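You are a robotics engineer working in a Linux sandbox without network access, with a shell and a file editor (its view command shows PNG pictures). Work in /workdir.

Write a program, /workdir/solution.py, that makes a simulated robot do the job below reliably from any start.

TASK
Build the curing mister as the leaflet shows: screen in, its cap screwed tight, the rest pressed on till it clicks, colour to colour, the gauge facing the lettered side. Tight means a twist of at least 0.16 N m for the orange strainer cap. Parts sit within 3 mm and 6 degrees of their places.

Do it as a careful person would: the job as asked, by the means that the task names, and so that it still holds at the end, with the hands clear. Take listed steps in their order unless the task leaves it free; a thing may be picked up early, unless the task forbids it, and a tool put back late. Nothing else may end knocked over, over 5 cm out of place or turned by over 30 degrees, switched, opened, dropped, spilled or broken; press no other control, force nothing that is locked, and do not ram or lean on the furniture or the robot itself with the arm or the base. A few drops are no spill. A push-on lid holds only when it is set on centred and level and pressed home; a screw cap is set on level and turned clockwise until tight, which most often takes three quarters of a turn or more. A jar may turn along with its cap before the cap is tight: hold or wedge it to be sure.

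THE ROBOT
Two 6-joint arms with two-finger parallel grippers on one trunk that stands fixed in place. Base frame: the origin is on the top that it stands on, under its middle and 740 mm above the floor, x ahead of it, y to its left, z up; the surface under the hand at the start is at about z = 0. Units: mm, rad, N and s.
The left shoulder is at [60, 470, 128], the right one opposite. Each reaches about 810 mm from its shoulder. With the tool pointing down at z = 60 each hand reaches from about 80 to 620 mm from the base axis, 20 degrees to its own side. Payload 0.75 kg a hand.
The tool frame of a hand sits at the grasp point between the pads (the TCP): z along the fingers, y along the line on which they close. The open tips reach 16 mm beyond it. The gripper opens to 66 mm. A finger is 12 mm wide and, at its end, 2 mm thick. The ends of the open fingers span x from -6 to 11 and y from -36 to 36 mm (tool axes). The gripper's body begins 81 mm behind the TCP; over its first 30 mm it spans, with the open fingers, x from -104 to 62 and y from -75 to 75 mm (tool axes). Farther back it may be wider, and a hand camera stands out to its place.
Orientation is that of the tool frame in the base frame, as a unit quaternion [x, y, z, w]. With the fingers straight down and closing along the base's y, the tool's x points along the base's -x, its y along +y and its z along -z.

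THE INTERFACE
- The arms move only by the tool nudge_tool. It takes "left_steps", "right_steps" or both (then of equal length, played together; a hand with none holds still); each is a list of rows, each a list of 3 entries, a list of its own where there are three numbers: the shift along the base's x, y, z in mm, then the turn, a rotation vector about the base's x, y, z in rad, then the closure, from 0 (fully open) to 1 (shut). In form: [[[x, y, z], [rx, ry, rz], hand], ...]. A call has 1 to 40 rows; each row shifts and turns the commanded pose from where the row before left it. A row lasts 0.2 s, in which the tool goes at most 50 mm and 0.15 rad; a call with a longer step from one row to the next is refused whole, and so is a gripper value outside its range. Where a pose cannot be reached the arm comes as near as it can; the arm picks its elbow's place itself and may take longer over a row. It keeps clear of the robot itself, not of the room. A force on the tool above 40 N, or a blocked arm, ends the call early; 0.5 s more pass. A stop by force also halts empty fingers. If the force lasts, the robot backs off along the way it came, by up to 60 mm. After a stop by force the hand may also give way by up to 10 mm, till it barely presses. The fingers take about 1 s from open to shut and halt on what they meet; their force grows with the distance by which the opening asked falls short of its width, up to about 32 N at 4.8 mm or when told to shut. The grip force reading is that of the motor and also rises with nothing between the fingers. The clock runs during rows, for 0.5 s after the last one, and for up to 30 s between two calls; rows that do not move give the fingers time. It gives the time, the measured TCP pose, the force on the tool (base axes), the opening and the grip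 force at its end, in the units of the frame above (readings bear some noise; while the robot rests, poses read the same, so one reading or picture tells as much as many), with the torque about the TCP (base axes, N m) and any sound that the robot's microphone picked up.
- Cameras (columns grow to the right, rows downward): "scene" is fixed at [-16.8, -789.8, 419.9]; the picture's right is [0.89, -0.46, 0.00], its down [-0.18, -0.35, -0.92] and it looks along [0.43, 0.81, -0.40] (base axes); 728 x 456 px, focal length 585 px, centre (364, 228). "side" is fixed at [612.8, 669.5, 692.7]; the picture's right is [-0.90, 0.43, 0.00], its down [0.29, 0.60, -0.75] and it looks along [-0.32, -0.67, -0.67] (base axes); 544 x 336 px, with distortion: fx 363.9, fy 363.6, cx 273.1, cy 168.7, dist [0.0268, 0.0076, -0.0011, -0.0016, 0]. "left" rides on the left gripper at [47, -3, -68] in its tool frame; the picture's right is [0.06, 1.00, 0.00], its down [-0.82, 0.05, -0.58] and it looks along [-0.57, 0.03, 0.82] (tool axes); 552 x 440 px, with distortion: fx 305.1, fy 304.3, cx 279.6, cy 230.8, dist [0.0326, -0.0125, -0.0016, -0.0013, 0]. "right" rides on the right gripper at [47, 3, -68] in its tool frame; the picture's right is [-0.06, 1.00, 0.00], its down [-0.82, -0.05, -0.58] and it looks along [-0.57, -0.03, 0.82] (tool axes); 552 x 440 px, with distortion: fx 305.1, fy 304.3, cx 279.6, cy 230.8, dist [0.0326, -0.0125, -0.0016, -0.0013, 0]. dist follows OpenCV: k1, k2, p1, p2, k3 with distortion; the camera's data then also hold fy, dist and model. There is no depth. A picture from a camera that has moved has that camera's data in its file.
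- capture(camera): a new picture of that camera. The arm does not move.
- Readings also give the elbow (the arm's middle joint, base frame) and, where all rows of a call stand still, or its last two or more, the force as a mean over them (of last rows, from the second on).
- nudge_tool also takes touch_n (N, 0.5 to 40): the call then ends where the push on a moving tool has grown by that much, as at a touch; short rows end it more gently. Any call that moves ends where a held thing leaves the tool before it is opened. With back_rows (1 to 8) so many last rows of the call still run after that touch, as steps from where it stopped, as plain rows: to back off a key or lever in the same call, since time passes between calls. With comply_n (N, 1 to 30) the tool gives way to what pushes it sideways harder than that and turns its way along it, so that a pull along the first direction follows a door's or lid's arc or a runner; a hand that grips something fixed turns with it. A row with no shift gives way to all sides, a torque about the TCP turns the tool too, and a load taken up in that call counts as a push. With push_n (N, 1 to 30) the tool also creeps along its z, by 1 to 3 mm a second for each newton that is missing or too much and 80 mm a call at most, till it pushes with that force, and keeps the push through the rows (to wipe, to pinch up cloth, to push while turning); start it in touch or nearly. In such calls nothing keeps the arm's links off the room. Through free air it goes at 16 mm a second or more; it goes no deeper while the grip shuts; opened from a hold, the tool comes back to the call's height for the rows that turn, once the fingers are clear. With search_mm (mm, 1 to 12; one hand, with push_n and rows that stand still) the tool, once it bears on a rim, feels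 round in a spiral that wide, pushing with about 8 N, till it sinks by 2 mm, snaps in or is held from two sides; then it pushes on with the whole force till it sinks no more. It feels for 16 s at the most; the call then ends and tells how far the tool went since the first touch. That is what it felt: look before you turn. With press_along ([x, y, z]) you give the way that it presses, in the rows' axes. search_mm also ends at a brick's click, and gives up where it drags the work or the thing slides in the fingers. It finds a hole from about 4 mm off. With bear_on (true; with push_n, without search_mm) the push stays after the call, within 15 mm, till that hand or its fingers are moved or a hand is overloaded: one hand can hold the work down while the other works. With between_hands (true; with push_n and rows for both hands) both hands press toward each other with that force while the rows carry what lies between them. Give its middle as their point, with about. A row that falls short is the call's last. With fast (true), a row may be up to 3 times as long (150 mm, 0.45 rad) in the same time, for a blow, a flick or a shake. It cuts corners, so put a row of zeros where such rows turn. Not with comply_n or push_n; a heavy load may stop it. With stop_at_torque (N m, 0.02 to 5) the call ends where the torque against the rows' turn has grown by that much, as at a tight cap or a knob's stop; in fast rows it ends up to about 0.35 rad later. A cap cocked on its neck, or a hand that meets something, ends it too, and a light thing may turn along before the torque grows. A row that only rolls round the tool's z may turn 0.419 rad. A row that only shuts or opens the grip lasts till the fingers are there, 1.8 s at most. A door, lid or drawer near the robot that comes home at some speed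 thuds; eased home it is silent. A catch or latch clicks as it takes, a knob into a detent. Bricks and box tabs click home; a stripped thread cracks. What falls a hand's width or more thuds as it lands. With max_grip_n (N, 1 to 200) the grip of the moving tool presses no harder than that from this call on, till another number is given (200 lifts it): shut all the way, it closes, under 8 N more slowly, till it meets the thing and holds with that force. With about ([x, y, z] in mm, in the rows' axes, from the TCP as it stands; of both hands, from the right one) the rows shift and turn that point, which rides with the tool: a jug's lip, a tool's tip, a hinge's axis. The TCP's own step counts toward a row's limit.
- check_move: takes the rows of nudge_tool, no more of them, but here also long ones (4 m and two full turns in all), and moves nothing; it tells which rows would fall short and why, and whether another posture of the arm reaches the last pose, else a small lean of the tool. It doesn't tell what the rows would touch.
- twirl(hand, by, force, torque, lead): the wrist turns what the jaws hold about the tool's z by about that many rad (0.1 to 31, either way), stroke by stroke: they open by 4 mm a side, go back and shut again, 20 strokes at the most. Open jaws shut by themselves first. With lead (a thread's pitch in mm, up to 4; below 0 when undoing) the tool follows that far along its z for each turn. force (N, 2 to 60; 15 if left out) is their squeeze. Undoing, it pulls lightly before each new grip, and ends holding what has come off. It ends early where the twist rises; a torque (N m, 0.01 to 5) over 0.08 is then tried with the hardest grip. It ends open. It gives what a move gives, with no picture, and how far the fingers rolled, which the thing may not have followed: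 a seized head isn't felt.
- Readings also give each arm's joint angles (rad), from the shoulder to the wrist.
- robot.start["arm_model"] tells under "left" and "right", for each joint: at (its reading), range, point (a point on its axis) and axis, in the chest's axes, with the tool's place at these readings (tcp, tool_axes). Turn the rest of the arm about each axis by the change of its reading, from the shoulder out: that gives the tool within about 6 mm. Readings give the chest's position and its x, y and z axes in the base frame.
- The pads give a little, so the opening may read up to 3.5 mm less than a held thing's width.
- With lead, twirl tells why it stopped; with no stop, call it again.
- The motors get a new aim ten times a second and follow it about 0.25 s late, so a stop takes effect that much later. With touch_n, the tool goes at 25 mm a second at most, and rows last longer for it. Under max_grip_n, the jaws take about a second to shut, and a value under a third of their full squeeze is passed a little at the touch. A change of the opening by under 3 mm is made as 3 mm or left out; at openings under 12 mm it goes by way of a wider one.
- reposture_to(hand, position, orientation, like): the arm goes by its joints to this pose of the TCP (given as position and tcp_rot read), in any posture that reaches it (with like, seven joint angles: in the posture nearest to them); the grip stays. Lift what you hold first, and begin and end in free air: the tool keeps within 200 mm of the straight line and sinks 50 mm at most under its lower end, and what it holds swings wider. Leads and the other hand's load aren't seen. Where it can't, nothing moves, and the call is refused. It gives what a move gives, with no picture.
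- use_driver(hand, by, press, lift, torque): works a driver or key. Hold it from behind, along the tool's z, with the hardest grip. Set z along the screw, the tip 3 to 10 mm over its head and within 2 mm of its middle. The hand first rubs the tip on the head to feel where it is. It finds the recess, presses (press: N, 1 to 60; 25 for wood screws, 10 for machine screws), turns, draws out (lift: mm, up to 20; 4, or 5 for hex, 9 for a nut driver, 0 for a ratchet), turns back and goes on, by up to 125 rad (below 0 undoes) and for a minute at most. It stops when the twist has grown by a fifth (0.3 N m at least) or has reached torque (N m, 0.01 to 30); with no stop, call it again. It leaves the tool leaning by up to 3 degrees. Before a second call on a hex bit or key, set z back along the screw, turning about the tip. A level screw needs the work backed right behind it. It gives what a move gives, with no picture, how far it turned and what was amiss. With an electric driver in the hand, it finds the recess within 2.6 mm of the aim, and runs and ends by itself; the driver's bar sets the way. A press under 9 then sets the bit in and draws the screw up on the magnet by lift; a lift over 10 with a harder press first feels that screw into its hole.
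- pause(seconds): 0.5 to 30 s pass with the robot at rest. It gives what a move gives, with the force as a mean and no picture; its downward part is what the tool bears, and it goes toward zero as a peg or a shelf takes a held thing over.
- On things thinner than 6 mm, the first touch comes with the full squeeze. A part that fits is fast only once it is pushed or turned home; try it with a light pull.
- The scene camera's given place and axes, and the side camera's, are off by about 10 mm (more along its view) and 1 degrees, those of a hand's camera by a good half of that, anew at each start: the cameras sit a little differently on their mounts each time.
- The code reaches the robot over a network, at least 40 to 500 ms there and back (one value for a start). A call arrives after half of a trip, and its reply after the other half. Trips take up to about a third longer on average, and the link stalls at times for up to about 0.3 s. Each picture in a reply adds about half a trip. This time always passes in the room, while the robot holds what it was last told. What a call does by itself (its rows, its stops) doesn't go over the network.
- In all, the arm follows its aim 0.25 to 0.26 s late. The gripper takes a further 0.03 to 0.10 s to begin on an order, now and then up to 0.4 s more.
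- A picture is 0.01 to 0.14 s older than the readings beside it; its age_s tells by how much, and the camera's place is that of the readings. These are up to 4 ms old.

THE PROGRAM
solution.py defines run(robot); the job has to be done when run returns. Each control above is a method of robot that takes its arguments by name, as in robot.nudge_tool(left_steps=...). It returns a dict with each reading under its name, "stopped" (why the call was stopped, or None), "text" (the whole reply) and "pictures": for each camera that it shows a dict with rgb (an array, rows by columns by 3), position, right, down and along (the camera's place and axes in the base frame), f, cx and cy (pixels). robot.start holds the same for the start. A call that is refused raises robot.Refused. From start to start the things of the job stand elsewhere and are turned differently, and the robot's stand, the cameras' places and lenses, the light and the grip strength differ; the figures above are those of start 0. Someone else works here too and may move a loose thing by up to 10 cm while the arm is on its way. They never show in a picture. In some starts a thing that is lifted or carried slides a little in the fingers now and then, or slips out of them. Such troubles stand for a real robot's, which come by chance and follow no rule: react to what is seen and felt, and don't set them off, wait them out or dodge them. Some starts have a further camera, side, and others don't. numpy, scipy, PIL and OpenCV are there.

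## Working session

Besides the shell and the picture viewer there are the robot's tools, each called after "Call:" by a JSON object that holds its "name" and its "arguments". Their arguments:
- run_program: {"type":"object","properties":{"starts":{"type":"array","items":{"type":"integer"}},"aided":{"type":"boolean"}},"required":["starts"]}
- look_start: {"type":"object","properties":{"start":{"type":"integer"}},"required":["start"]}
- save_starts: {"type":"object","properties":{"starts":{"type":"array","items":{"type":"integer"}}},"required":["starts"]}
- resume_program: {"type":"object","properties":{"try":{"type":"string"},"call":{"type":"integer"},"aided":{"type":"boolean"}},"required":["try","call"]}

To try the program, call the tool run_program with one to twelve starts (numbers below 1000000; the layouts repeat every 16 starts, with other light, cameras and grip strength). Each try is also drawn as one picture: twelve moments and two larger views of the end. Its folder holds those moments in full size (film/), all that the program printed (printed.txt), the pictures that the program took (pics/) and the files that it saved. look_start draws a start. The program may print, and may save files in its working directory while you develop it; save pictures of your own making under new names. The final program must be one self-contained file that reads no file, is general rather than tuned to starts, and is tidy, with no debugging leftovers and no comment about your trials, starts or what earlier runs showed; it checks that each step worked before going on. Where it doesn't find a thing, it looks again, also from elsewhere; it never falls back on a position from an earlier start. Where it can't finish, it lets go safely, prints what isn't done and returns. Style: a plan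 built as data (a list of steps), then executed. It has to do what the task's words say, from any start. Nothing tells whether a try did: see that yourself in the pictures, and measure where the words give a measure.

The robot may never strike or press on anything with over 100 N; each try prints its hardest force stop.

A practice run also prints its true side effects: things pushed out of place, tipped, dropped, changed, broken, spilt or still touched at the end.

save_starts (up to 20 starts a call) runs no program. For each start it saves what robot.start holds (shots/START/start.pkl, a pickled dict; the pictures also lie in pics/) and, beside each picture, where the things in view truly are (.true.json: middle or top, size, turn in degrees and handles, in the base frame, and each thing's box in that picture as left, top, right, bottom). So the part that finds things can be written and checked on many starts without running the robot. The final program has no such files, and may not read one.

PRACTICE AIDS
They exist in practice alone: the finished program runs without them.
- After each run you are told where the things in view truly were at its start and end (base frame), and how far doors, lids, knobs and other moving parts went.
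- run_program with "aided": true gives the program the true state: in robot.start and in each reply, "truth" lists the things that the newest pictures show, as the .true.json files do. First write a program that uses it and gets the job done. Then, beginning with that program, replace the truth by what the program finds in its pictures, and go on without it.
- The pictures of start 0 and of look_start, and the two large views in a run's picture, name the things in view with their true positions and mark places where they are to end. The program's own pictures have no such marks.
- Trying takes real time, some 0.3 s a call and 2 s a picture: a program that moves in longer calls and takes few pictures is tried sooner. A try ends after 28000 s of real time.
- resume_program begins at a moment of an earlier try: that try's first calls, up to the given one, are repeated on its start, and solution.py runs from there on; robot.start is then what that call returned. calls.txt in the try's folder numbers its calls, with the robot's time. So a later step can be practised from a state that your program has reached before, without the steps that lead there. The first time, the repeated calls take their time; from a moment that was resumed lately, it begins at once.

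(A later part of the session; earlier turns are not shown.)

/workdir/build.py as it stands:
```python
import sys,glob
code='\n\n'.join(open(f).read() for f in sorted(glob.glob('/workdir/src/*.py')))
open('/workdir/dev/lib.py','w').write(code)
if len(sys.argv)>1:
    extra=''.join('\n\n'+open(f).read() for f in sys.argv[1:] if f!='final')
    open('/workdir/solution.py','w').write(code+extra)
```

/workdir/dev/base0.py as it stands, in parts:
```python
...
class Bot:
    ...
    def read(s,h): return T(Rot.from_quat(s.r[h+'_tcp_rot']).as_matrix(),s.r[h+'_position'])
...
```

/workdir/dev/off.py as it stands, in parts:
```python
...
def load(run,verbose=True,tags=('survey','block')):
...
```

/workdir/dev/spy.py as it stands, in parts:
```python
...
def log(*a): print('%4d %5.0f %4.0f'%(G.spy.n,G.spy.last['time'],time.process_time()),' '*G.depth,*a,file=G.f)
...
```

```bash
cd /workdir && sed -n 236,300p runs/029_start93/log.txt | cut -c1-190; echo ......; sed -n 322,400p runs/029_start101/log.txt | cut -c1-190
```

```text
 486   826   60    find_in_hand> #80 sup 0.91 n 97 change [ 0.  -0.  -0.  -0.  -0.1  0.1] y 0.0 w 17.7 err [ 3.3  1.6 -0.3] tilt 90/89
 488   828   60    settle> True [ 0.  -0.7  0.2]
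 490   831   60    let_go F [-2.1, -2.9, 23.3] T [-0.26, 0.27, 0.15] w 17.7
 495   837   61    judge #81 0.94 moved [ 1.8 -1.1 -0.3 -1.3 -0.2 -1. ] err [ 3.4  1.8 -1.1] tilt 91/90
 495   837   61   route> right lean 44 r 10 cost 5.1 spot None
 495   837   61   pick green nozzle
 499   848   61    judge #82 0.97 moved [-1.  -1.2 -0.4 -0.1 -0.   0. ] err [ 2.4  0.6 -1.6] tilt 91/90
 500   850   61    settle> True [-0.1 -0.2  0.4]
 501   852   61    settle> True [-0.9  0.2  0.8]
 504   855   61    find_in_hand> #83 sup 0.95 n 99 change [ 0.3 -0.3 -0.4  0.8 -2.6 -0.7] y -0.3 w 17.7 err [ 2.1  0.4 -0.5] tilt 89/89
 504   855   61   lower_onto 
 507   862   62    find_in_hand> #84 sup 0.82 n 98 change [ 0.  -0.   0.1  0.2  1.2 -0.2] y -0.3 w 17.7 err [ 0.3  4.4 -0.6] tilt 2/0
 507   862   62    take_in> #84 True sup 0.92 n 65 moved [-0.   0.1  0.5  0. ]
 509   864   62    find_in_hand> #85 sup 0.82 n 96 change [ 0.1  0.  -0.1  0.   0.  -0. ] y -0.3 w 17.7 err [ 0.4  4.3 -0.5] tilt 0/2
 509   864   62    take_in> #85 True sup 0.92 n 119 moved [ 0.8  0.5 -0.5 -0.1]
 512   868   62    settle> True [0.1 0.1 1.4]
 513   874   62    wiggle_to> over [-0.3 -0.8  9.4] entry 10.0 F [6.6, 5.8, 14.0] T [-0.34, 0.06, 0.04] w 17.7
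 514   879   62    wiggle_to> over [ 0.9 -2.9  4.3] entry 10.0 F [3.9, 2.0, 11.4] T [-0.29, 0.26, 0.06] w 17.6
 514   879   62   press_home lean 42 q2 1.32
 515   880   62    push over [ 0.8 -3.   4.3] tilt [ 0.2 -0.1 -0.1] F [9.3, 8.0, 16.1] T [-0.1, 0.03, -0.02] w 17.6
 516   881   62    push over [ 0.8 -3.6  4. ] tilt [-0.1 -0.2  0.2] F [3.9, 5.9, 12.1] T [0.44, -0.61, -0.09] w 17.6
 517   882   62    push over [ 0.7 -4.3  3.7] tilt [-0.3 -0.2 -0. ] F [17.3, 16.3, 23.4] T [0.59, -0.51, -0.03] w 17.6
 520   884   62    find_in_hand> #86 sup 0.85 n 88 change [ -4.9   0.2   2.6  -1.  -19.4   0.4] y -0.0 w 17.6 err [ 0.8  4.3 -0.2] tilt 18/21
 520   884   62    take_in> #86 True sup 0.92 n 150 moved [ 0.9  1.  -0.7 -0.1]
 520   884   62    press_on_ledge green nozzle 9.3
 524   891   62     push over [-2.4  1.9 19.3] tilt [-0.9 -0.6 -0.3] F [-9.8, -13.0, -4.9] T [0.29, -0.2, -0.03] w 32.6
 525   892   62      push over [-1.8  0.7 19.8] tilt [-0.8 -0.5 -0.2] F [-5.3, -2.9, 1.0] T [-0.32, 0.24, 0.0] w 32.6
 526   893   62      push over [ 0.1  0.7 20.9] tilt [-0.4 -0.8 -0.5] F [-3.2, -1.4, 1.2] T [-0.28, 0.32, 0.01] w 32.6
 526   893   62     settle> True [ 0.5 -0.5 -1. ]
 528   895   62     push over [ 3.3  1.5 19.1] tilt [ 0.1 -1.9 -0.4] F [11.1, 11.4, 16.7] T [-0.23, 0.14, 0.01] w 0.0
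 529   896   62     push over [ 1.5 -0.2 18.3] tilt [-0.3 -1.7 -0.4] F [7.6, 7.7, 16.5] T [0.35, -0.61, -0.06] w 0.0
 530   897   62     push over [ 0.2 -1.7 18.1] tilt [-0.5 -1.2 -0.7] F [5.7, 4.2, 17.2] T [0.63, -0.64, -0.05] w 0.0
 531   898   62     !! stopped None heard thud
 531   898   62     push over [-5.2 -5.3 -3.5] tilt [-3.4  1.6 -0.4] F [8.7, 9.0, 21.8] T [0.28, -0.19, 0.04] w 0.0
 531   898   62   let_go F [8.7, 9.0, 21.8] T [0.28, -0.19, 0.04] w 0.0
 536   905   62     take_in> #87 True sup 0.95 n 164 moved [-0.5 -0.3  0.3  0.1]
 536   905   62    fit_on_seat> #87 None
 540   912   62     take_in> #88 True sup 0.92 n 412 moved [ 0.1  0.3 -0.2  0. ]
 540   912   62    fit_on_seat> #88 None
 543   921   63     take_in> #89 True sup 0.92 n 969 moved [-0.2  0.2 -0.2 -0. ]
 543   921   63    fit_on_seat> #89 None
 543   921   63   sits_right> False err [ 65.5  -6.3 124.9] tilt 0/90 TRUE off [ -65.   11. -125.] tilt 90 yaw 48 blk [352.0, 2.0] -27.0
 543   921   63   SETBACK in press_on it is not seen on its seat
 543   921   63  recover 
 545   923   63  press_on yellow nozzle
 545   923   63   inspect yellow nozzle
 551   933   64    locate> #91 yellow nozzle 0.85 err [ 3.9  3.4 -1. ] tilt 90/90
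 551   933   64   route> right lean -64 r 10 cost 8.2 spot None
 551   933   64   pick yellow nozzle
 555   945   65    judge #92 0.97 moved [-1.3 -0.1 -0.2  0.1  0.6  0.3] err [ 2.6  3.3 -1.4] tilt 91/90
 558   949   65    settle> True [0.9 0.1 1.3]
 560   951   65    settle> True [0.2 0.5 0.2]
 563   955   65    find_in_hand> #93 sup 0.73 n 112 change [ 1.  -0.  -0.9  0.   0.9  0. ] y -0.0 w 17.9 err [ 3.8  2.8 -1.4] tilt 90/90
 563   955   65   lower_onto 
 566   963   66    find_in_hand> #94 sup 0.83 n 110 change [-0.1 -0.  -0.4  0.1  0.   0.2] y -0.1 w 17.9 err [-0.2  2.7  1.2] tilt 0/0
 566   963   66    take_in> #94 True sup 0.93 n 276 moved [0.8 0.2 1.3 0. ]
 568   965   66    find_in_hand> #95 sup 0.82 n 107 change [-0.   0.   0.   0.   0.1  0.1] y -0.1 w 17.9 err [0.2 2.7 0.4] tilt 0/0
 568   965   66    take_in> #95 True sup 0.92 n 263 moved [ 0.1  0.3 -0.1  0. ]
 569   966   66    settle> True [ 0.3 -0.3  0.2]
 570   972   66    wiggle_to> over [ 1.7 -0.3 10.6] entry 10.0 F [-0.1, -0.5, 11.2] T [-0.11, -0.18, -0.33] w 17.9
 571   977   66    wiggle_to> over [ 1.4 -0.2 10.6] entry 10.0 F [-2.1, -4.9, 13.4] T [-0.11, -0.13, -0.3] w 17.9
 573   979   66    find_in_hand> #96 sup 0.84 n 111 change [ 0.1 -0.  -0.1  0.   0.   0.1] y -0.1 w 17.9 err [-0.3  3.   0.2] tilt 0/0
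 573   979   66    take_in> #96 True sup 0.97 n 255 moved [ 0.2  0.3 -0.   0. ]
 574   980   66    settle> True [ 0.4 -0.3  0.6]
 575   986   66    wiggle_to> over [-1.6  0.6 10.9] entry 10.0 F [2.0, 4.6, 10.7] T [-0.27, -0.24, -0.34] w 17.9
......
 634  1100   77   pick gauge
 639  1112   77    judge #111 0.66 moved [-0.2  1.  -0.3 -0.7 -0.  -0.3] err [ 0.3 -1.2 -2.3] tilt 91/91
 640  1114   77    settle> True [0.6 0.3 2. ]
 641  1116   77    settle> True [ 0.3 -0.6  0.4]
 644  1120   77    find_in_hand> #112 sup 0.86 n 181 change [ 0.3  0.2  0.2 -0.7  0.4 -0.3] y 0.3 w 38.2 err [ 0.4 -1.3 -2.4] tilt 92/91
 644  1120   77    right_way_round> #112 0.20
 644  1120   77   lower_onto 
 647  1130   80    find_in_hand> #113 sup 0.79 n 177 change [-0.1  0.1  0.9 -0.1  0.7  0.3] y 0.4 w 38.2 err [-2.  -3.4  0.4] tilt 1/0
 647  1130   80    right_way_round> #113 0.19
 647  1130   80    take_in> #113 True sup 0.94 n 389 moved [-0.5 -0.8  0.4 -0.1]
 649  1132   80    find_in_hand> #114 sup 0.84 n 174 change [ 0.2 -0.  -0.  -0.8  0.5 -1.2] y 0.4 w 38.2 err [-1.3 -2.7 -0.1] tilt 1/1
 649  1132   80    right_way_round> #114 0.17
 649  1132   80    take_in> #114 True sup 0.92 n 400 moved [-0.1 -0.3  0.1 -0. ]
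 655  1139   80    settle> False [-0.  -0.4 -0.9]
 656  1145   80    wiggle_to> over [-0.   1.9  1.8] entry 10.5 F [-0.4, -6.2, 5.3] T [0.21, -0.16, 0.19] w 38.2
 656  1145   80   press_home lean 45 q2 2.00
 657  1146   80    push over [0.  1.7 1.2] tilt [-0.3  0.2  0.1] F [-0.8, -3.2, 9.4] T [0.19, 0.04, 0.23] w 38.2
 658  1147   80    push over [-0.2  1.9  0.7] tilt [-0.4  0.   0.2] F [0.8, -5.4, 14.9] T [-0.09, 0.09, -0.06] w 38.2
 659  1148   80    push over [-0.3  2.4  0. ] tilt [-0.2  0.2  0.3] F [3.3, -7.2, 17.1] T [-0.11, 0.06, -0.07] w 38.2
 660  1149   80    push over [-0.5  3.6 -1. ] tilt [-0.1  0.5  0.3] F [2.8, -8.8, 15.4] T [-0.23, -0.14, -0.29] w 38.2
 663  1151   80    find_in_hand> #115 sup 0.87 n 158 change [-3.9 -0.3  0.2  1.  -5.1  0.6] y 0.1 w 37.9 err [-1.4 -2.4  1.4] tilt 4/4
 663  1151   80    right_way_round> #115 0.17
 663  1151   80    take_in> #115 True sup 0.92 n 345 moved [-0.1 -0.3  0.5 -0. ]
 663  1151   80    press_on_ledge gauge 7.1
 667  1157   80     push over [ 2.  -1.3 30.9] tilt [0.1 0.7 0.5] F [1.1, -1.5, -10.0] T [-0.26, -0.1, -0.2] w 54.0
 668  1158   80      push over [ 2.9 -1.7 34.3] tilt [0.1 0.4 0.3] F [2.3, -3.7, -8.0] T [-0.11, 0.09, 0.0] w 54.0
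 668  1158   80     settle> True [ 0.8 -0.3  1. ]
 670  1161   80     push over [ 3.  -2.8 28.3] tilt [-0.1  0.4 -0. ] F [-0.2, -2.9, 12.3] T [0.28, 0.05, 0.28] w 0.0
 671  1162   80     push over [ 5.1  0.9 26.8] tilt [0.2 0.5 1. ] F [2.7, -4.0, 13.8] T [-0.26, 0.01, -0.14] w 0.0
 672  1163   80     push over [10.3 11.2 14.4] tilt [2.3 1.4 2.2] F [2.4, 5.3, 13.6] T [-0.09, -0.05, -0.21] w 0.0
 672  1163   80   let_go F [2.4, 5.3, 13.6] T [-0.09, -0.05, -0.21] w 0.0
 677  1173   81     take_in> #116 False sup 0.15 n 626 moved [-5.3  4.3 -0.3 -1.8]
 677  1173   81    fit_on_seat> #116 None
 681  1181   81     take_in> #117 False sup 0.11 n 1014 moved [-7.2 -3.6 10.2  0.6]
 681  1181   81    fit_on_seat> #117 None
 684  1184   81     take_in> #118 False sup 0.17 n 1040 moved [ 0.   2.3 -1.5 -2.6]
 684  1184   81    fit_on_seat> #118 None
 684  1184   81   sits_right> False err [95.1 56.9 -0.5] tilt 0/0 TRUE off [1. 0. 1.] tilt 0 yaw 29 blk [272.0, 0.0] 55.0
 684  1184   81   SETBACK in press_on it is not seen on its seat
 684  1184   81  recover 
 686  1186   81  press_on gauge
 686  1186   81   inspect gauge
 692  1193   82    locate> #120 
 692  1193   82   search_near gauge
 698  1202   84     right_way_round> #122 0.00
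 698  1202   84    locate> #122 gauge 0.47 err [-32.5 -69.5 -59.8] tilt 93/0
 698  1202   84   inspect gauge
 707  1218   85    locate> #124 
 707  1218   85   search_near gauge
 713  1230   86    locate> #126 
 713  1230   87    locate> #126 
 713  1230   87   survey 
 713  1230   87    find_block 
 718  1242   88     take_in> #127 True sup 0.79 n 830 moved [-1.1 -1.1 -0.1  0. ]
 721  1247   88     take_in> #128 True sup 0.80 n 1065 moved [-1.6 -0.7  0.7  0.1]
 739  1269   89    find_block 
 744  1280   91     take_in> #135 True sup 0.84 n 1305 moved [-0.5 -1.1 -0.4  0.2]
 747  1288   91     take_in> #136 True sup 0.85 n 872 moved [-0.1 -0.7  0.   0.2]
 765  1312  100     right_way_round> #142 0.29
 765  1312  100    locate> #142 hose tail 0.96 err [ 1.  -0.2 -1.9] tilt 97/97; yellow knob 0.97 err [-1.5 -1.9 -1.9] tilt 0/0; red knob 0.96 err [-2.2 -2.  -3.7] tilt 0/0; green knob 0.95 e
 765  1312  110     right_way_round> #142 0.00
 765  1312  110    locate> #142 gauge 0.67 err [-2.1 -1.3  0.5] tilt 1/0
 765  1312  110   survey> board [355.6   41.17] missing []
 765  1312  110   inspect gauge
 771  1340  112     right_way_round> #144 0.22
 771  1340  112    locate> #144 gauge 0.85 err [-0.3 -2.4 -0.4] tilt 1/0
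 771  1340  112    right_way_round> #144 0.22
 771  1340  112   route> right lean 12 r 9 cost 0.6 spot None
 771  1340  112   pick gauge
 775  1349  112    judge #145 0.58 moved [-1.3  0.2  1.3 -0.1 -0.2 -0.1] err [-1.7 -2.2  0.9] tilt 0/0
 777  1352  112    settle> True [-0.1 -0.6 -0.9]
 780  1355  112    settle> True [-0.9 -0.2  0.2]
 783  1359  112    find_in_hand> #146 sup 0.75 n 162 change [-0.1 -0.8  0.9  0.9 -0.4  0.1] y -0.9 w 19.2 err [-1.1 -1.4 -0.4] tilt 1/1
 783  1359  112    right_way_round> #146 0.00
 783  1359  112   lower_onto 
 786  1362  112    find_in_hand> #147 sup 0.71 n 160 change [ 0.2 -0.  -0.6 -0.3 -0.1  0.7] y -0.9 w 19.2 err [-1.9 -2.1  0.4] tilt 1/0
 786  1362  112    right_way_round> #147 0.00
 786  1362  113    take_in> #147 True sup 0.70 n 393 moved [ 0.   0.1 -0.5  0. ]
 788  1364  113    find_in_hand> #148 sup 0.73 n 154 change [ 0.1 -0.1  0.2  0.2  0.3 -0.4] y -1.0 w 19.2 err [-1.8 -1.1 -0.3] tilt 1/1
```

```bash
cd /workdir && python3 build.py && cat dev/rec.py | head -60 && cat dev/moves.py && cd dev && python3 - <<'E'
import pickle,numpy as np
f=open('../runs/029_start101/rec.pkl','rb')
while True:
    try: r=pickle.load(f)
    except EOFError: break
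    if 'n' in r and 112<=r['n']<=122:
        t=r['truth']; print(r['n'],r['call'],r['hand'],r['tool'][:3,3].round(),[(k,t[k]['centre'],t[k]['yaw'],t[k]['tilt']) for k in ('mister block','gauge') if k in t])
E
```

```text
from off import *
def records(run):
    out={}
    with open(f'/workdir/runs/{run}/rec.pkl','rb') as f:
        while 1:
            try: r=pickle.load(f)
            except EOFError: break
            if 'n' in r: r['run']=run; out[r['n']]=r
    return out
def view_of(r):
    fs=sorted((f for f in glob.glob(f"/workdir/runs/{r['run']}/pics/*.*g") if '/000_' not in f),key=lambda f:int(f.split('/')[-1].split('_')[0]))[r['n']-1:]; assert r['hand'] in fs[0]
    v=View(dict(r['pic'],rgb=cv2.imread(fs[0])[...,::-1].copy())); v.camera,v.tool,v.reading,v.hand,v.n=r['camera'],r['tool'],r['reading'],r['hand'],r['n']
    v.blockers=finger_scene(inv(r['mount']),r['width']); v.mount=r['mount']; return v
def room_of(r):
    cal=Calibration(); cal.state=r['state'].copy(); cal.block_guess=r['guess']; room=Room(cal); room.board=r['board']
    for n in r['fitted']: room.set_fitted(room.parts[n],True)
    for n,p in r['poses'].items(): room.parts[n].pose=p
    if r['held']: room.parts[r['held']].held=True
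    return room
def replace(views,room):
    for v in views: v.tool=room.calibration.true_tool(v.hand,v.reading); v.camera=v.tool@v.mount
def crop(v,point,half=60,scale=2,scene=()):
    im=overlay(v,list(scene),scale) if scene else cv2.resize(v.rgb[...,::-1].clip(0,255).astype(np.uint8),None,fx=scale,fy=scale,interpolation=cv2.INTER_CUBIC)
    u=(v.pixels(apply(inv(v.camera),np.array(point,float)))*scale).astype(int); h=int(half*scale)
    im=cv2.copyMakeBorder(im,3*h,3*h,3*h,3*h,cv2.BORDER_CONSTANT); u=np.clip(u,-h,np.array(im.shape[1::-1])-5*h)+3*h
    return label(im[u[1]-h:u[1]+h,u[0]-h:u[0]+h],'#%d'%v.n)
def evid(v,mats):
    return (np.dstack([EVIDENCE[v.cells,MATERIALS.index(m)] for m in mats][::-1])*127+128).astype(np.uint8)
import sys; sys.path.insert(0,'/workdir/dev')
from t_path import *
np.set_printoptions(linewidth=220,suppress=True,precision=2)
run,a,b=sys.argv[1],int(sys.argv[2]),int(sys.argv[3])
for r in allrec(run):
    if 'move' in r and a<=r['call']<=b:
        s=SIDES[r['move']]
        print(r['call'],r['move'][0],r['by'][:8],r['ok'],'goal',r['goal'],'q-goal deg',((r['q']-r['goal'])/DEG).round(1),'tcp',forward(s,r['q'])[:3,3].round(),'F',np.round(r['F']))
112 644 left [480. 318.  56.] [('mister block', [371.0, 54.0, 36.0], 50.0, 0), ('gauge', [472.0, 302.0, 53.0], 155.0, 91)]
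113 647 left [312.  41. 129.] [('mister block', [371.0, 54.0, 36.0], 50.0, 0), ('gauge', [319.0, 40.0, 109.0], 51.0, 0)]
114 649 left [310.  42. 105.] [('mister block', [371.0, 54.0, 36.0], 50.0, 0), ('gauge', [317.0, 40.0, 86.0], 50.0, 1)]
115 663 left [310.  43.  90.] [('mister block', [371.0, 54.0, 36.0], 50.0, 0), ('gauge', [317.0, 40.0, 72.0], 49.0, 4)]
116 677 left [310.  83. 112.] [('mister block', [352.0, 67.0, 36.0], 43.0, 1), ('gauge', [296.0, 54.0, 73.0], 58.0, 11)]
117 681 left [254.  14. 145.] [('mister block', [272.0, 0.0, 36.0], 55.0, 0), ('gauge', [222.0, -20.0, 71.0], 84.0, 0)]
118 684 left [262.  43. 137.] [('mister block', [272.0, 0.0, 36.0], 55.0, 0), ('gauge', [222.0, -20.0, 71.0], 84.0, 0)]
119 689 left [283.  50. 131.] [('mister block', [272.0, 0.0, 36.0], 55.0, 0), ('gauge', [222.0, -20.0, 71.0], 84.0, 0)]
120 692 left [287.  75. 129.] [('mister block', [266.0, 14.0, 36.0], 44.0, 0), ('gauge', [213.0, 4.0, 71.0], 74.0, 0)]
121 695 left [291.  90. 175.] [('mister block', [266.0, 14.0, 36.0], 44.0, 0), ('gauge', [213.0, 4.0, 71.0], 74.0, 0)]
122 698 left [256. -12. 174.] [('mister block', [266.0, 14.0, 36.0], 44.0, 0), ('gauge', [213.0, 4.0, 71.0], 74.0, 0)]
```

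```bash
cd /workdir && sed -n 666,686p runs/029_start101/calls.txt | cut -c1-260
```

```text
666 1154.3 s nudge_tool
667 1157.2 s nudge_tool
668 1158.2 s nudge_tool
669 1159.6 s nudge_tool
670 1160.8 s nudge_tool
671 1161.8 s nudge_tool
672 1163.1 s nudge_tool
673 1164.1 s nudge_tool
674 1165.1 s nudge_tool
675 1170.7 s nudge_tool
676 1173.1 s nudge_tool
677 1173.2 s capture
678 1174.3 s reposture_to
679 1179.6 s nudge_tool
680 1180.6 s nudge_tool
681 1180.7 s capture
682 1181.8 s reposture_to
683 1184.1 s nudge_tool
684 1184.2 s capture
685 1185.4 s nudge_tool
686 1186.5 s nudge_tool
```

```bash
cd /workdir && cat > tools/ledge.py <<'E'
import sys,glob,re
for f in sorted(sum((glob.glob(f'/workdir/runs/{p}*/log.txt') for p in sys.argv[1:]),[])):
    L=open(f).read().split('\n')
    for i,l in enumerate(L):
        if 'press_on_ledge' in l:
            lean=next(x for x in L[i::-1] if 'press_home lean' in x).split('lean')[1].split()[0]
            fh=next(x for x in L[i::-1] if 'find_in_hand' in x)
            ch=re.search(r'change \[(.*?)\]',fh).group(1).split(); tilt=fh.split('tilt')[-1]
            j=next(k for k in range(i,len(L)) if 'let_go' in L[k])
            seg=L[i:j]; k=max(n for n,x in enumerate(seg) if 'settle>' in x)
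            pushes=[x for x in seg[k:] if 'push over' in x]
            ws=[x.split(' w ')[-1] for x in pushes]; Fz=[re.search(r'F \[(.*?)\]',x).group(1).split(',')[2].strip() for x in pushes]
            pos=[[float(v) for v in re.search(r'over \[(.*?)\]',x).group(1).split()] for x in seg if 'push over' in x]
            n=len(pushes); p0=pos[-n-1]; d=[round(a-b,1) for a,b in zip(pos[-1],p0)]
            snap=any('snap' in x for x in seg); stop=any('stopped' in x and 'None' not in x.split('heard')[0] for x in seg)
            print(f.split('/')[-2][:3]+'_'+f.split('/')[-2][9:],' '.join(l.split()[4:]).ljust(19),'lean',lean,'tilt',tilt.ljust(6),'dy',ch[4].rjust(6),'w',ws[0],ws[-1],'n',n,'F',Fz[-1],'went',d,'SNAP' if snap else '-----','STOP'*stop)
E
python3 tools/ledge.py 027 028 029 | sort -k2,3 | sort -s -k3,3 | cut -c1-150
```

```text
027_68 gauge 5.3           lean 45 tilt  2/5   dy   -3.6 w 0.0 0.0 n 3 F 22.6 went [-1.1, 2.3, -4.8] SNAP 
027_67 gauge 5.5           lean 39 tilt  6/6   dy   -7.6 w 0.0 0.0 n 2 F 13.6 went [-2.1, -1.2, -5.8] SNAP 
027_71 green knob 5.0      lean 33 tilt  0/0   dy    -2. w 0.0 0.0 n 2 F 12.3 went [-0.9, -1.1, -8.9] SNAP 
027_71 yellow riser 6.8    lean 44 tilt  8/10  dy   -9.6 w 12.2 12.2 n 2 F 11.3 went [1.0, -1.3, -1.1] SNAP Traceback (most recent call last):
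  File "/workdir/tools/ledge.py", line 16, in <module>
    print(f.split('/')[-2][:3]+'_'+f.split('/')[-2][9:],' '.join(l.split()[4:]).ljust(19),'lean',lean,'tilt',tilt.ljust(6),'dy',ch[4].rjust(6),'w',ws[0],ws[-1],'n',n,'F',Fz[-1],'went',d,'SNAP' if snap else '-----','STOP'*stop)
                                                                                                                                                   ~~^^^
IndexError: list index out of range
```

```bash
cd /workdir && sed -i 's/^            n=len(pushes); p0/            if not pushes: print(f,i,"no pushes"); continue\n            n=len(pushes); p0/' tools/ledge.py && python3 tools/ledge.py 027 028 029 | sed 's/green //;s/yellow //;s/red //' | sort -s -k2,2 | cut -c1-150
```

```text
/workdir/runs/027_start72/log.txt 135 no pushes
/workdir/runs/028_start87/log.txt 144 no pushes
/workdir/runs/029_start94/log.txt 158 no pushes
027_76 drain cap 6.4       lean 22 tilt  4/18  dy   -3.3 w 0.0 0.0 n 1 F 15.0 went [-0.3, 0.5, -6.5] SNAP 
027_67 gauge 5.5           lean 39 tilt  6/6   dy   -7.6 w 0.0 0.0 n 2 F 13.6 went [-2.1, -1.2, -5.8] SNAP 
027_68 gauge 5.3           lean 45 tilt  2/5   dy   -3.6 w 0.0 0.0 n 3 F 22.6 went [-1.1, 2.3, -4.8] SNAP 
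027_73 gauge 6.1           lean 44 tilt  6/6   dy   -6.7 w 0.0 0.0 n 2 F 16.9 went [-2.1, 0.0, -7.7] SNAP 
028_81 gauge 5.8           lean 44 tilt  4/6   dy    4.6 w 0.0 0.0 n 2 F 20.1 went [1.6, -3.5, -7.5] SNAP 
028_82 gauge 7.7           lean 41 tilt  5/5   dy   -6.4 w 0.0 0.0 n 3 F 17.5 went [0.6, -0.4, -9.7] SNAP 
028_85 gauge 6.6           lean 43 tilt  6/7   dy   -6.7 w 0.0 0.0 n 3 F 14.4 went [0.2, 2.5, -7.1] SNAP 
029_100 gauge 7.3           lean 44 tilt  4/5   dy   -5.8 w 0.0 0.0 n 3 F 20.9 went [0.1, 0.6, -6.1] SNAP 
029_101 gauge 7.1           lean 45 tilt  4/4   dy   -5.1 w 0.0 0.0 n 3 F 13.6 went [7.4, 12.9, -19.9] ----- 
029_84 gauge 6.7           lean 43 tilt  5/5   dy   -5.5 w 0.0 0.0 n 2 F 16.4 went [-2.3, -1.1, -6.7] SNAP 
029_94 gauge 5.4           lean 43 tilt  5/6   dy   -6.1 w 0.0 0.0 n 2 F 20.1 went [-0.8, 0.8, -4.6] SNAP 
029_98 gauge 5.0           lean 43 tilt  3/7   dy    1.5 w 0.0 0.0 n 2 F 15.3 went [0.4, -0.6, -5.0] SNAP 
029_99 gauge 6.1           lean 55 tilt  6/6   dy     9. w 0.0 0.0 n 3 F 18.9 went [2.1, -1.1, -5.8] SNAP 
027_73 hose tail 7.2       lean 11 tilt  1/1   dy   -1.4 w 13.6 13.6 n 3 F 30.8 went [0.8, -0.6, -2.7] SNAP 
027_77 hose tail 6.2       lean 11 tilt  3/4   dy   -4.1 w 14.0 14.0 n 2 F 24.2 went [0.5, 0.0, -1.3] SNAP 
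029_100 hose tail 5.8       lean 22 tilt  3/3   dy   -4.7 w 13.9 13.9 n 3 F 18.1 went [0.6, -0.1, -0.8] SNAP 
027_71 knob 5.0      lean 33 tilt  0/0   dy    -2. w 0.0 0.0 n 2 F 12.3 went [-0.9, -1.1, -8.9] SNAP 
027_75 knob 5.0        lean 59 tilt  1/7   dy   -0.7 w 0.0 0.0 n 2 F 19.4 went [0.0, -0.6, -5.3] SNAP 
028_87 knob 5.2      lean 23 tilt  1/1   dy   -1.8 w 0.0 0.0 n 2 F 19.7 went [-0.9, -0.6, -3.7] SNAP 
028_89 knob 5.9        lean 33 tilt  6/6   dy   -6.6 w 0.0 0.0 n 2 F 10.0 went [0.6, -0.9, -6.0] SNAP 
029_101 knob 5.9      lean 32 tilt  3/3   dy   -4.7 w 0.0 0.0 n 2 F 15.1 went [0.4, -1.5, -7.7] SNAP 
029_94 knob 7.8     lean 24 tilt  14/10 dy  -13.8 w 0.0 0.0 n 2 F 19.4 went [1.4, -0.4, -8.6] SNAP 
027_72 nozzle 7.8    lean 46 tilt  11/12 dy  -12.8 w 6.6 6.6 n 2 F 15.7 went [0.3, 0.0, -3.6] SNAP 
027_72 nozzle 7.0   lean 46 tilt  10/12 dy  -11.1 w 5.9 5.9 n 1 F 15.8 went [0.7, 0.0, -2.5] SNAP 
027_72 nozzle 7.5      lean 45 tilt  10/12 dy   -11. w 0.0 0.0 n 5 F 33.8 went [1.4, -1.0, -2.2] ----- STOP
027_73 nozzle 9.0   lean 42 tilt  12/12 dy   13.7 w 5.9 5.6 n 3 F 3.1 went [0.6, -0.7, -2.7] SNAP STOP
027_73 nozzle 6.4      lean 44 tilt  9/10  dy  -10.1 w 0.0 0.0 n 3 F 19.5 went [1.1, 0.7, -4.6] SNAP 
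027_77 nozzle 9.2      lean 43 tilt  9/11  dy   -9.2 w 6.7 7.0 n 2 F 17.1 went [0.9, -0.3, -3.0] SNAP 
028_81 nozzle 7.8      lean 46 tilt  10/12 dy  -10.9 w 5.5 5.5 n 1 F 14.5 went [1.0, 1.3, -1.5] SNAP 
028_87 nozzle 8.3   lean 44 tilt  9/11  dy   -9.6 w 6.5 6.5 n 2 F 17.1 went [0.7, -0.1, -2.9] SNAP 
028_88 nozzle 6.4      lean 45 tilt  8/11  dy   -9.2 w 5.4 5.4 n 1 F 12.2 went [1.5, 1.4, -0.2] SNAP 
028_89 nozzle 8.8    lean 13 tilt  8/11  dy   -8.3 w 0.0 0.0 n 1 F 27.2 went [1.9, -1.9, -4.7] SNAP 
028_89 nozzle 8.6   lean 42 tilt  6/12  dy     8. w 7.0 7.0 n 1 F 12.6 went [1.3, 0.9, -4.9] SNAP 
028_90 nozzle 8.7    lean 47 tilt  13/15 dy  -14.3 w 6.9 6.9 n 2 F 13.8 went [-1.0, -0.4, -3.2] SNAP 
029_100 nozzle 6.0      lean 45 tilt  8/9   dy   -8.4 w 7.0 7.0 n 1 F 12.6 went [-0.1, -0.7, -2.5] SNAP 
029_101 nozzle 9.5   lean 49 tilt  12/16 dy  -12.8 w 7.0 7.0 n 2 F 18.3 went [-0.6, 1.4, -2.4] SNAP 
029_84 nozzle 8.8      lean 45 tilt  6/6   dy    -7. w 6.2 5.9 n 2 F 15.2 went [-0.5, 0.4, -3.5] SNAP 
029_86 nozzle 8.9    lean 14 tilt  15/16 dy  -15.5 w 7.2 7.2 n 1 F 20.0 went [0.2, 0.8, -5.8] SNAP 
029_93 nozzle 9.3    lean 42 tilt  18/21 dy  -19.4 w 0.0 0.0 n 4 F 21.8 went [-5.3, -6.0, -24.4] ----- 
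029_93 nozzle 5.4      lean 45 tilt  3/8   dy   -3.6 w 5.8 5.8 n 1 F 16.5 went [0.7, 1.6, -1.2] SNAP 
029_98 nozzle 8.0    lean 36 tilt  10/12 dy   -11. w 6.6 6.6 n 1 F 15.9 went [1.4, 1.3, -2.9] SNAP 
027_71 riser 6.8    lean 44 tilt  8/10  dy   -9.6 w 12.2 12.2 n 2 F 11.3 went [1.0, -1.3, -1.1] SNAP 
027_73 riser 5.0       lean 42 tilt  0/0   dy    -1. w 12.6 12.6 n 2 F 14.5 went [0.4, 0.3, -1.0] SNAP 
027_77 riser 6.5     lean 33 tilt  1/0   dy   -1.6 w 12.6 12.6 n 2 F 19.7 went [-0.9, -0.4, -1.7] SNAP 
027_78 riser 7.4     lean 43 tilt  5/7   dy   -7.4 w 12.5 12.5 n 2 F 10.8 went [-0.5, 0.3, -1.5] SNAP 
028_81 riser 10.1   lean 34 tilt  14/13 dy  -13.3 w 12.4 12.6 n 4 F 30.2 went [3.7, -1.3, -5.4] ----- 
028_82 riser 5.2     lean 33 tilt  2/2   dy   -2.3 w 12.6 12.6 n 2 F 13.2 went [1.7, -0.9, -1.4] SNAP 
028_82 riser 6.0    lean 33 tilt  6/7   dy   -7.4 w 12.6 12.6 n 2 F 19.3 went [0.7, 0.4, -0.8] SNAP 
028_83 riser 7.4    lean 33 tilt  8/8   dy   -8.2 w 12.6 12.6 n 2 F 14.3 went [1.5, -0.1, -2.4] SNAP 
028_85 riser 7.4    lean 44 tilt  7/6   dy   -7.7 w 12.4 12.4 n 2 F 15.8 went [-0.6, 1.0, -0.6] SNAP 
028_86 riser 11.9      lean 44 tilt  20/21 dy  -21.8 w 11.4 11.4 n 3 F 34.0 went [1.5, 1.0, -3.4] ----- 
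028_87 riser 6.6    lean 45 tilt  10/12 dy  -11.5 w 12.5 12.5 n 6 F 1.0 went [-0.5, -3.2, -6.4] ----- STOP
028_88 riser 5.0     lean 32 tilt  1/1   dy   -2.4 w 12.4 12.4 n 1 F 18.6 went [1.4, 0.5, -1.4] SNAP 
028_89 riser 7.7     lean 53 tilt  0/14  dy    0.8 w 12.5 12.5 n 2 F 13.9 went [0.4, 0.6, -0.9] SNAP 
028_89 riser 9.7    lean 40 tilt  16/10 dy   16.4 w 12.8 12.8 n 2 F 15.7 went [-0.5, -0.6, -3.8] SNAP 
028_89 riser 5.0       lean 44 tilt  5/5   dy   -5.7 w 12.8 12.8 n 2 F 10.1 went [0.6, -0.5, -0.9] SNAP 
028_91 riser 6.9    lean 33 tilt  7/7   dy   -8.5 w 12.7 12.7 n 1 F 23.3 went [-0.8, 0.7, -0.9] SNAP 
029_100 riser 5.4    lean 38 tilt  4/5   dy   -5.6 w 12.7 12.7 n 2 F 14.1 went [1.4, -0.8, -1.6] SNAP 
029_101 riser 7.3    lean 44 tilt  10/8  dy   -9.2 w 12.5 12.5 n 2 F 18.7 went [1.2, 0.2, -1.5] SNAP 
029_93 riser 6.9       lean 45 tilt  7/8   dy   -8.4 w 12.7 12.7 n 2 F 19.7 went [1.8, -1.0, -1.2] SNAP 
```

```bash
cd /workdir && grep -n "green nozzle\|NO ROUTE\|in_the_way\|DONE" runs/029_start93/log.txt | sed -n 8,50p | cut -c1-200; cat dev/t_path.py
```

```text
227: 467   791   58   inspect green nozzle
228: 474   803   59    locate> #77 green nozzle 0.90 err [ 2.3  2.3 -0.9] tilt 91/90
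230: 474   803   60   pick green nozzle
241: 495   837   61   pick green nozzle
260: 520   884   62    press_on_ledge green nozzle 9.3
319: 597  1027   67  press_on> DONE yellow nozzle
363: 662  1134   71  press_on> DONE red nozzle
364: 662  1134   71  press_on green nozzle
365: 662  1134   71   inspect green nozzle
367: 669  1147   72   search_near green nozzle
369: 675  1156   72    locate> #115 green nozzle 0.91 err [ 0.   4.3 -1.9] tilt 95/90
370: 675  1156   72   inspect green nozzle
371: 681  1170   73    locate> #117 green nozzle 0.96 err [ 0.   3.6 -0.2] tilt 90/90
372: 681  1170   73   route> NO ROUTE
373: 681  1170   73   make_room green nozzle
374: 681  1170   73     route> NO ROUTE
375: 681  1170   73     route> NO ROUTE
376: 681  1170   74     route> NO ROUTE
377: 681  1170   74     route> NO ROUTE
378: 681  1170   74    in_the_way> []
381: 683  1174   74  press_on green nozzle
382: 683  1174   74   inspect green nozzle
383: 689  1180   74    locate> #119 green nozzle 0.94 err [ 0.2  3.8 -1.1] tilt 90/90
384: 689  1180   75   route> NO ROUTE
385: 689  1180   75   make_room green nozzle
386: 689  1180   75     route> NO ROUTE
387: 689  1180   75     route> NO ROUTE
388: 689  1180   75     route> NO ROUTE
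389: 689  1180   75     route> NO ROUTE
390: 689  1180   75    in_the_way> []
393: 691  1184   75  press_on green nozzle
394: 691  1184   75   inspect green nozzle
395: 697  1190   76    locate> #121 green nozzle 0.96 err [-0.1  3.5 -0.6] tilt 92/90
396: 697  1190   76   route> NO ROUTE
397: 697  1190   76   make_room green nozzle
398: 697  1190   76     route> NO ROUTE
399: 697  1190   77     route> NO ROUTE
400: 697  1190   77     route> NO ROUTE
401: 697  1190   77     route> NO ROUTE
402: 697  1190   77    in_the_way> []
405: 699  1193   77  press_on green nozzle
406: 699  1193   77   inspect green nozzle
407: 705  1200   78    locate> #123 green nozzle 0.89 err [ 0.   3.9 -1.1] tilt 90/90
import sys,re; sys.path.insert(0,'/workdir/dev')
from rec import *
def allrec(run):
    with open(f'/workdir/runs/{run}/rec.pkl','rb') as f:
        while 1:
            try: yield pickle.load(f)
            except EOFError: break
class FakeArm(Arm):
    def __init__(s,hand,cal): s.failed_postures=[]; s.hand,s.side,s.calibration,s.held,s.grasp,s.radius,s.w=hand,SIDES[hand],cal,None,None,None,66.; s.q=Watcher.rest_joints(s)
    joints=property(lambda s:s.q); width=property(lambda s:s.w); reading=property(lambda s:forward(s.side,s.q))
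def state_at(run,call):
    last=None; q={}; mount={}; after=None
    for r in allrec(run):
        if r['call']>call:
            if 'n' in r: after=r; break
            continue
        if 'n' in r: last=r; mount[r['hand']]=r['mount']
        else: q[r['move']]=r['q']
    room=room_of(last); arms=[FakeArm(h,room.calibration) for h in SIDES]
    if abs(room.board[1,3]-50)>20: room.board=shift(room.board[0,3],50,12)
    for a in arms:
        a.q=q[a.hand]; a.mount=mount[a.hand]
        if last['hand']==a.hand:
            a.w=last['width']
            if last['held']: a.held,a.grasp,a.radius=room.parts[last['held']],last['grasp'],min((g.radius for g in room.parts[last['held']].holds),key=lambda r:abs(2*r-a.w))
    return room,arms,Planner(room,arms),last
def who(pl,a,q,width,loaded):
    room=pl.room; sp=np.vstack(gripper_spheres(width)+((shape_spheres(a.held.shape,a.grasp),) if loaded else ())); e,w,_=links(a.side,q)
    c=np.vstack([apply(a.tool_at(q),sp[:,:3]),np.linspace(e[:3,3],w[:3,3],6)[2:]]); r=np.r_[sp[:,3],[42]*4]; S=np.array(room.floors()+room.things())
    d=distances(S,c)-r[:,None]; i,j=np.unravel_index(d.argmin(),d.shape); M=np.eye(4); M[:3]=S[j,:12].reshape(3,4)
    return '%.0f sph %s at %s vs #%d %s %s'%(d.min(),sp[i].round() if i<len(sp) else 'arm',c[i].round(),j,inv(M)[:3,3].round(),S[j,12:].round())
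if __name__=='__main__':
  for run in sorted(r.split('/')[-1] for a in sys.argv[1:] for r in glob.glob('/workdir/runs/'+a+'*')):
    L=open(f'/workdir/runs/{run}/log.txt').read().split('\n'); part=None
    for l in L:
        m=re.search(r'(?:press_on|drop_in|screw_on) (.*)',l)
        if m and 'SETBACK' not in l: part=m.group(1)
        m=re.search(r'set_down \[(.*)\]',l)
        if m: spot=np.array(m.group(1).split(),float)
        m=re.search(r'SETBACK in (\w+) no clear way',l)
        if not m: continue
        room,arms,pl,last=state_at(run,int(l.split()[0])); p=room.parts[part]; a=arms[last['hand']=='right']; how=m.group(1)
        try:
            if how=='lower_onto':
                spin=inv(room.seat(p))@pl.best_spin(a,a.radius,room.seat(p),p.entry+LIFT); goal=a.joints_for(room.seat(p)@shift(z=p.entry+LIFT)@spin@inv(a.grasp))
            elif how=='pick':
                leg=pl.route(p); a=leg.arm; a.w=opening(leg.radius); goal=a.joints_for(p.pose@leg.grip@shift(z=-BACK_OFF))
            elif how=='set_down': goal=a.joints_for(shift(z=LIFT)@pl.best_spin(a,a.radius,shift(*spot),LIFT)@inv(a.grasp))
            else: goal=pl.viewpoint(a,p.middle(),140,55)
        except Setback as e: print(run,how,part,e); continue
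        t=time.time()
        try: n=len(pl.path(a,goal,a.w))
        except Setback: n='FAIL'
        print(run,how,part,a.hand,n,'%.1fs'%(time.time()-t),a.q,goal); ld=a.held is not None
        print('   from',who(pl,a,a.q,a.w,ld)); print('   to  ',who(pl,a,goal,a.w,ld))
```

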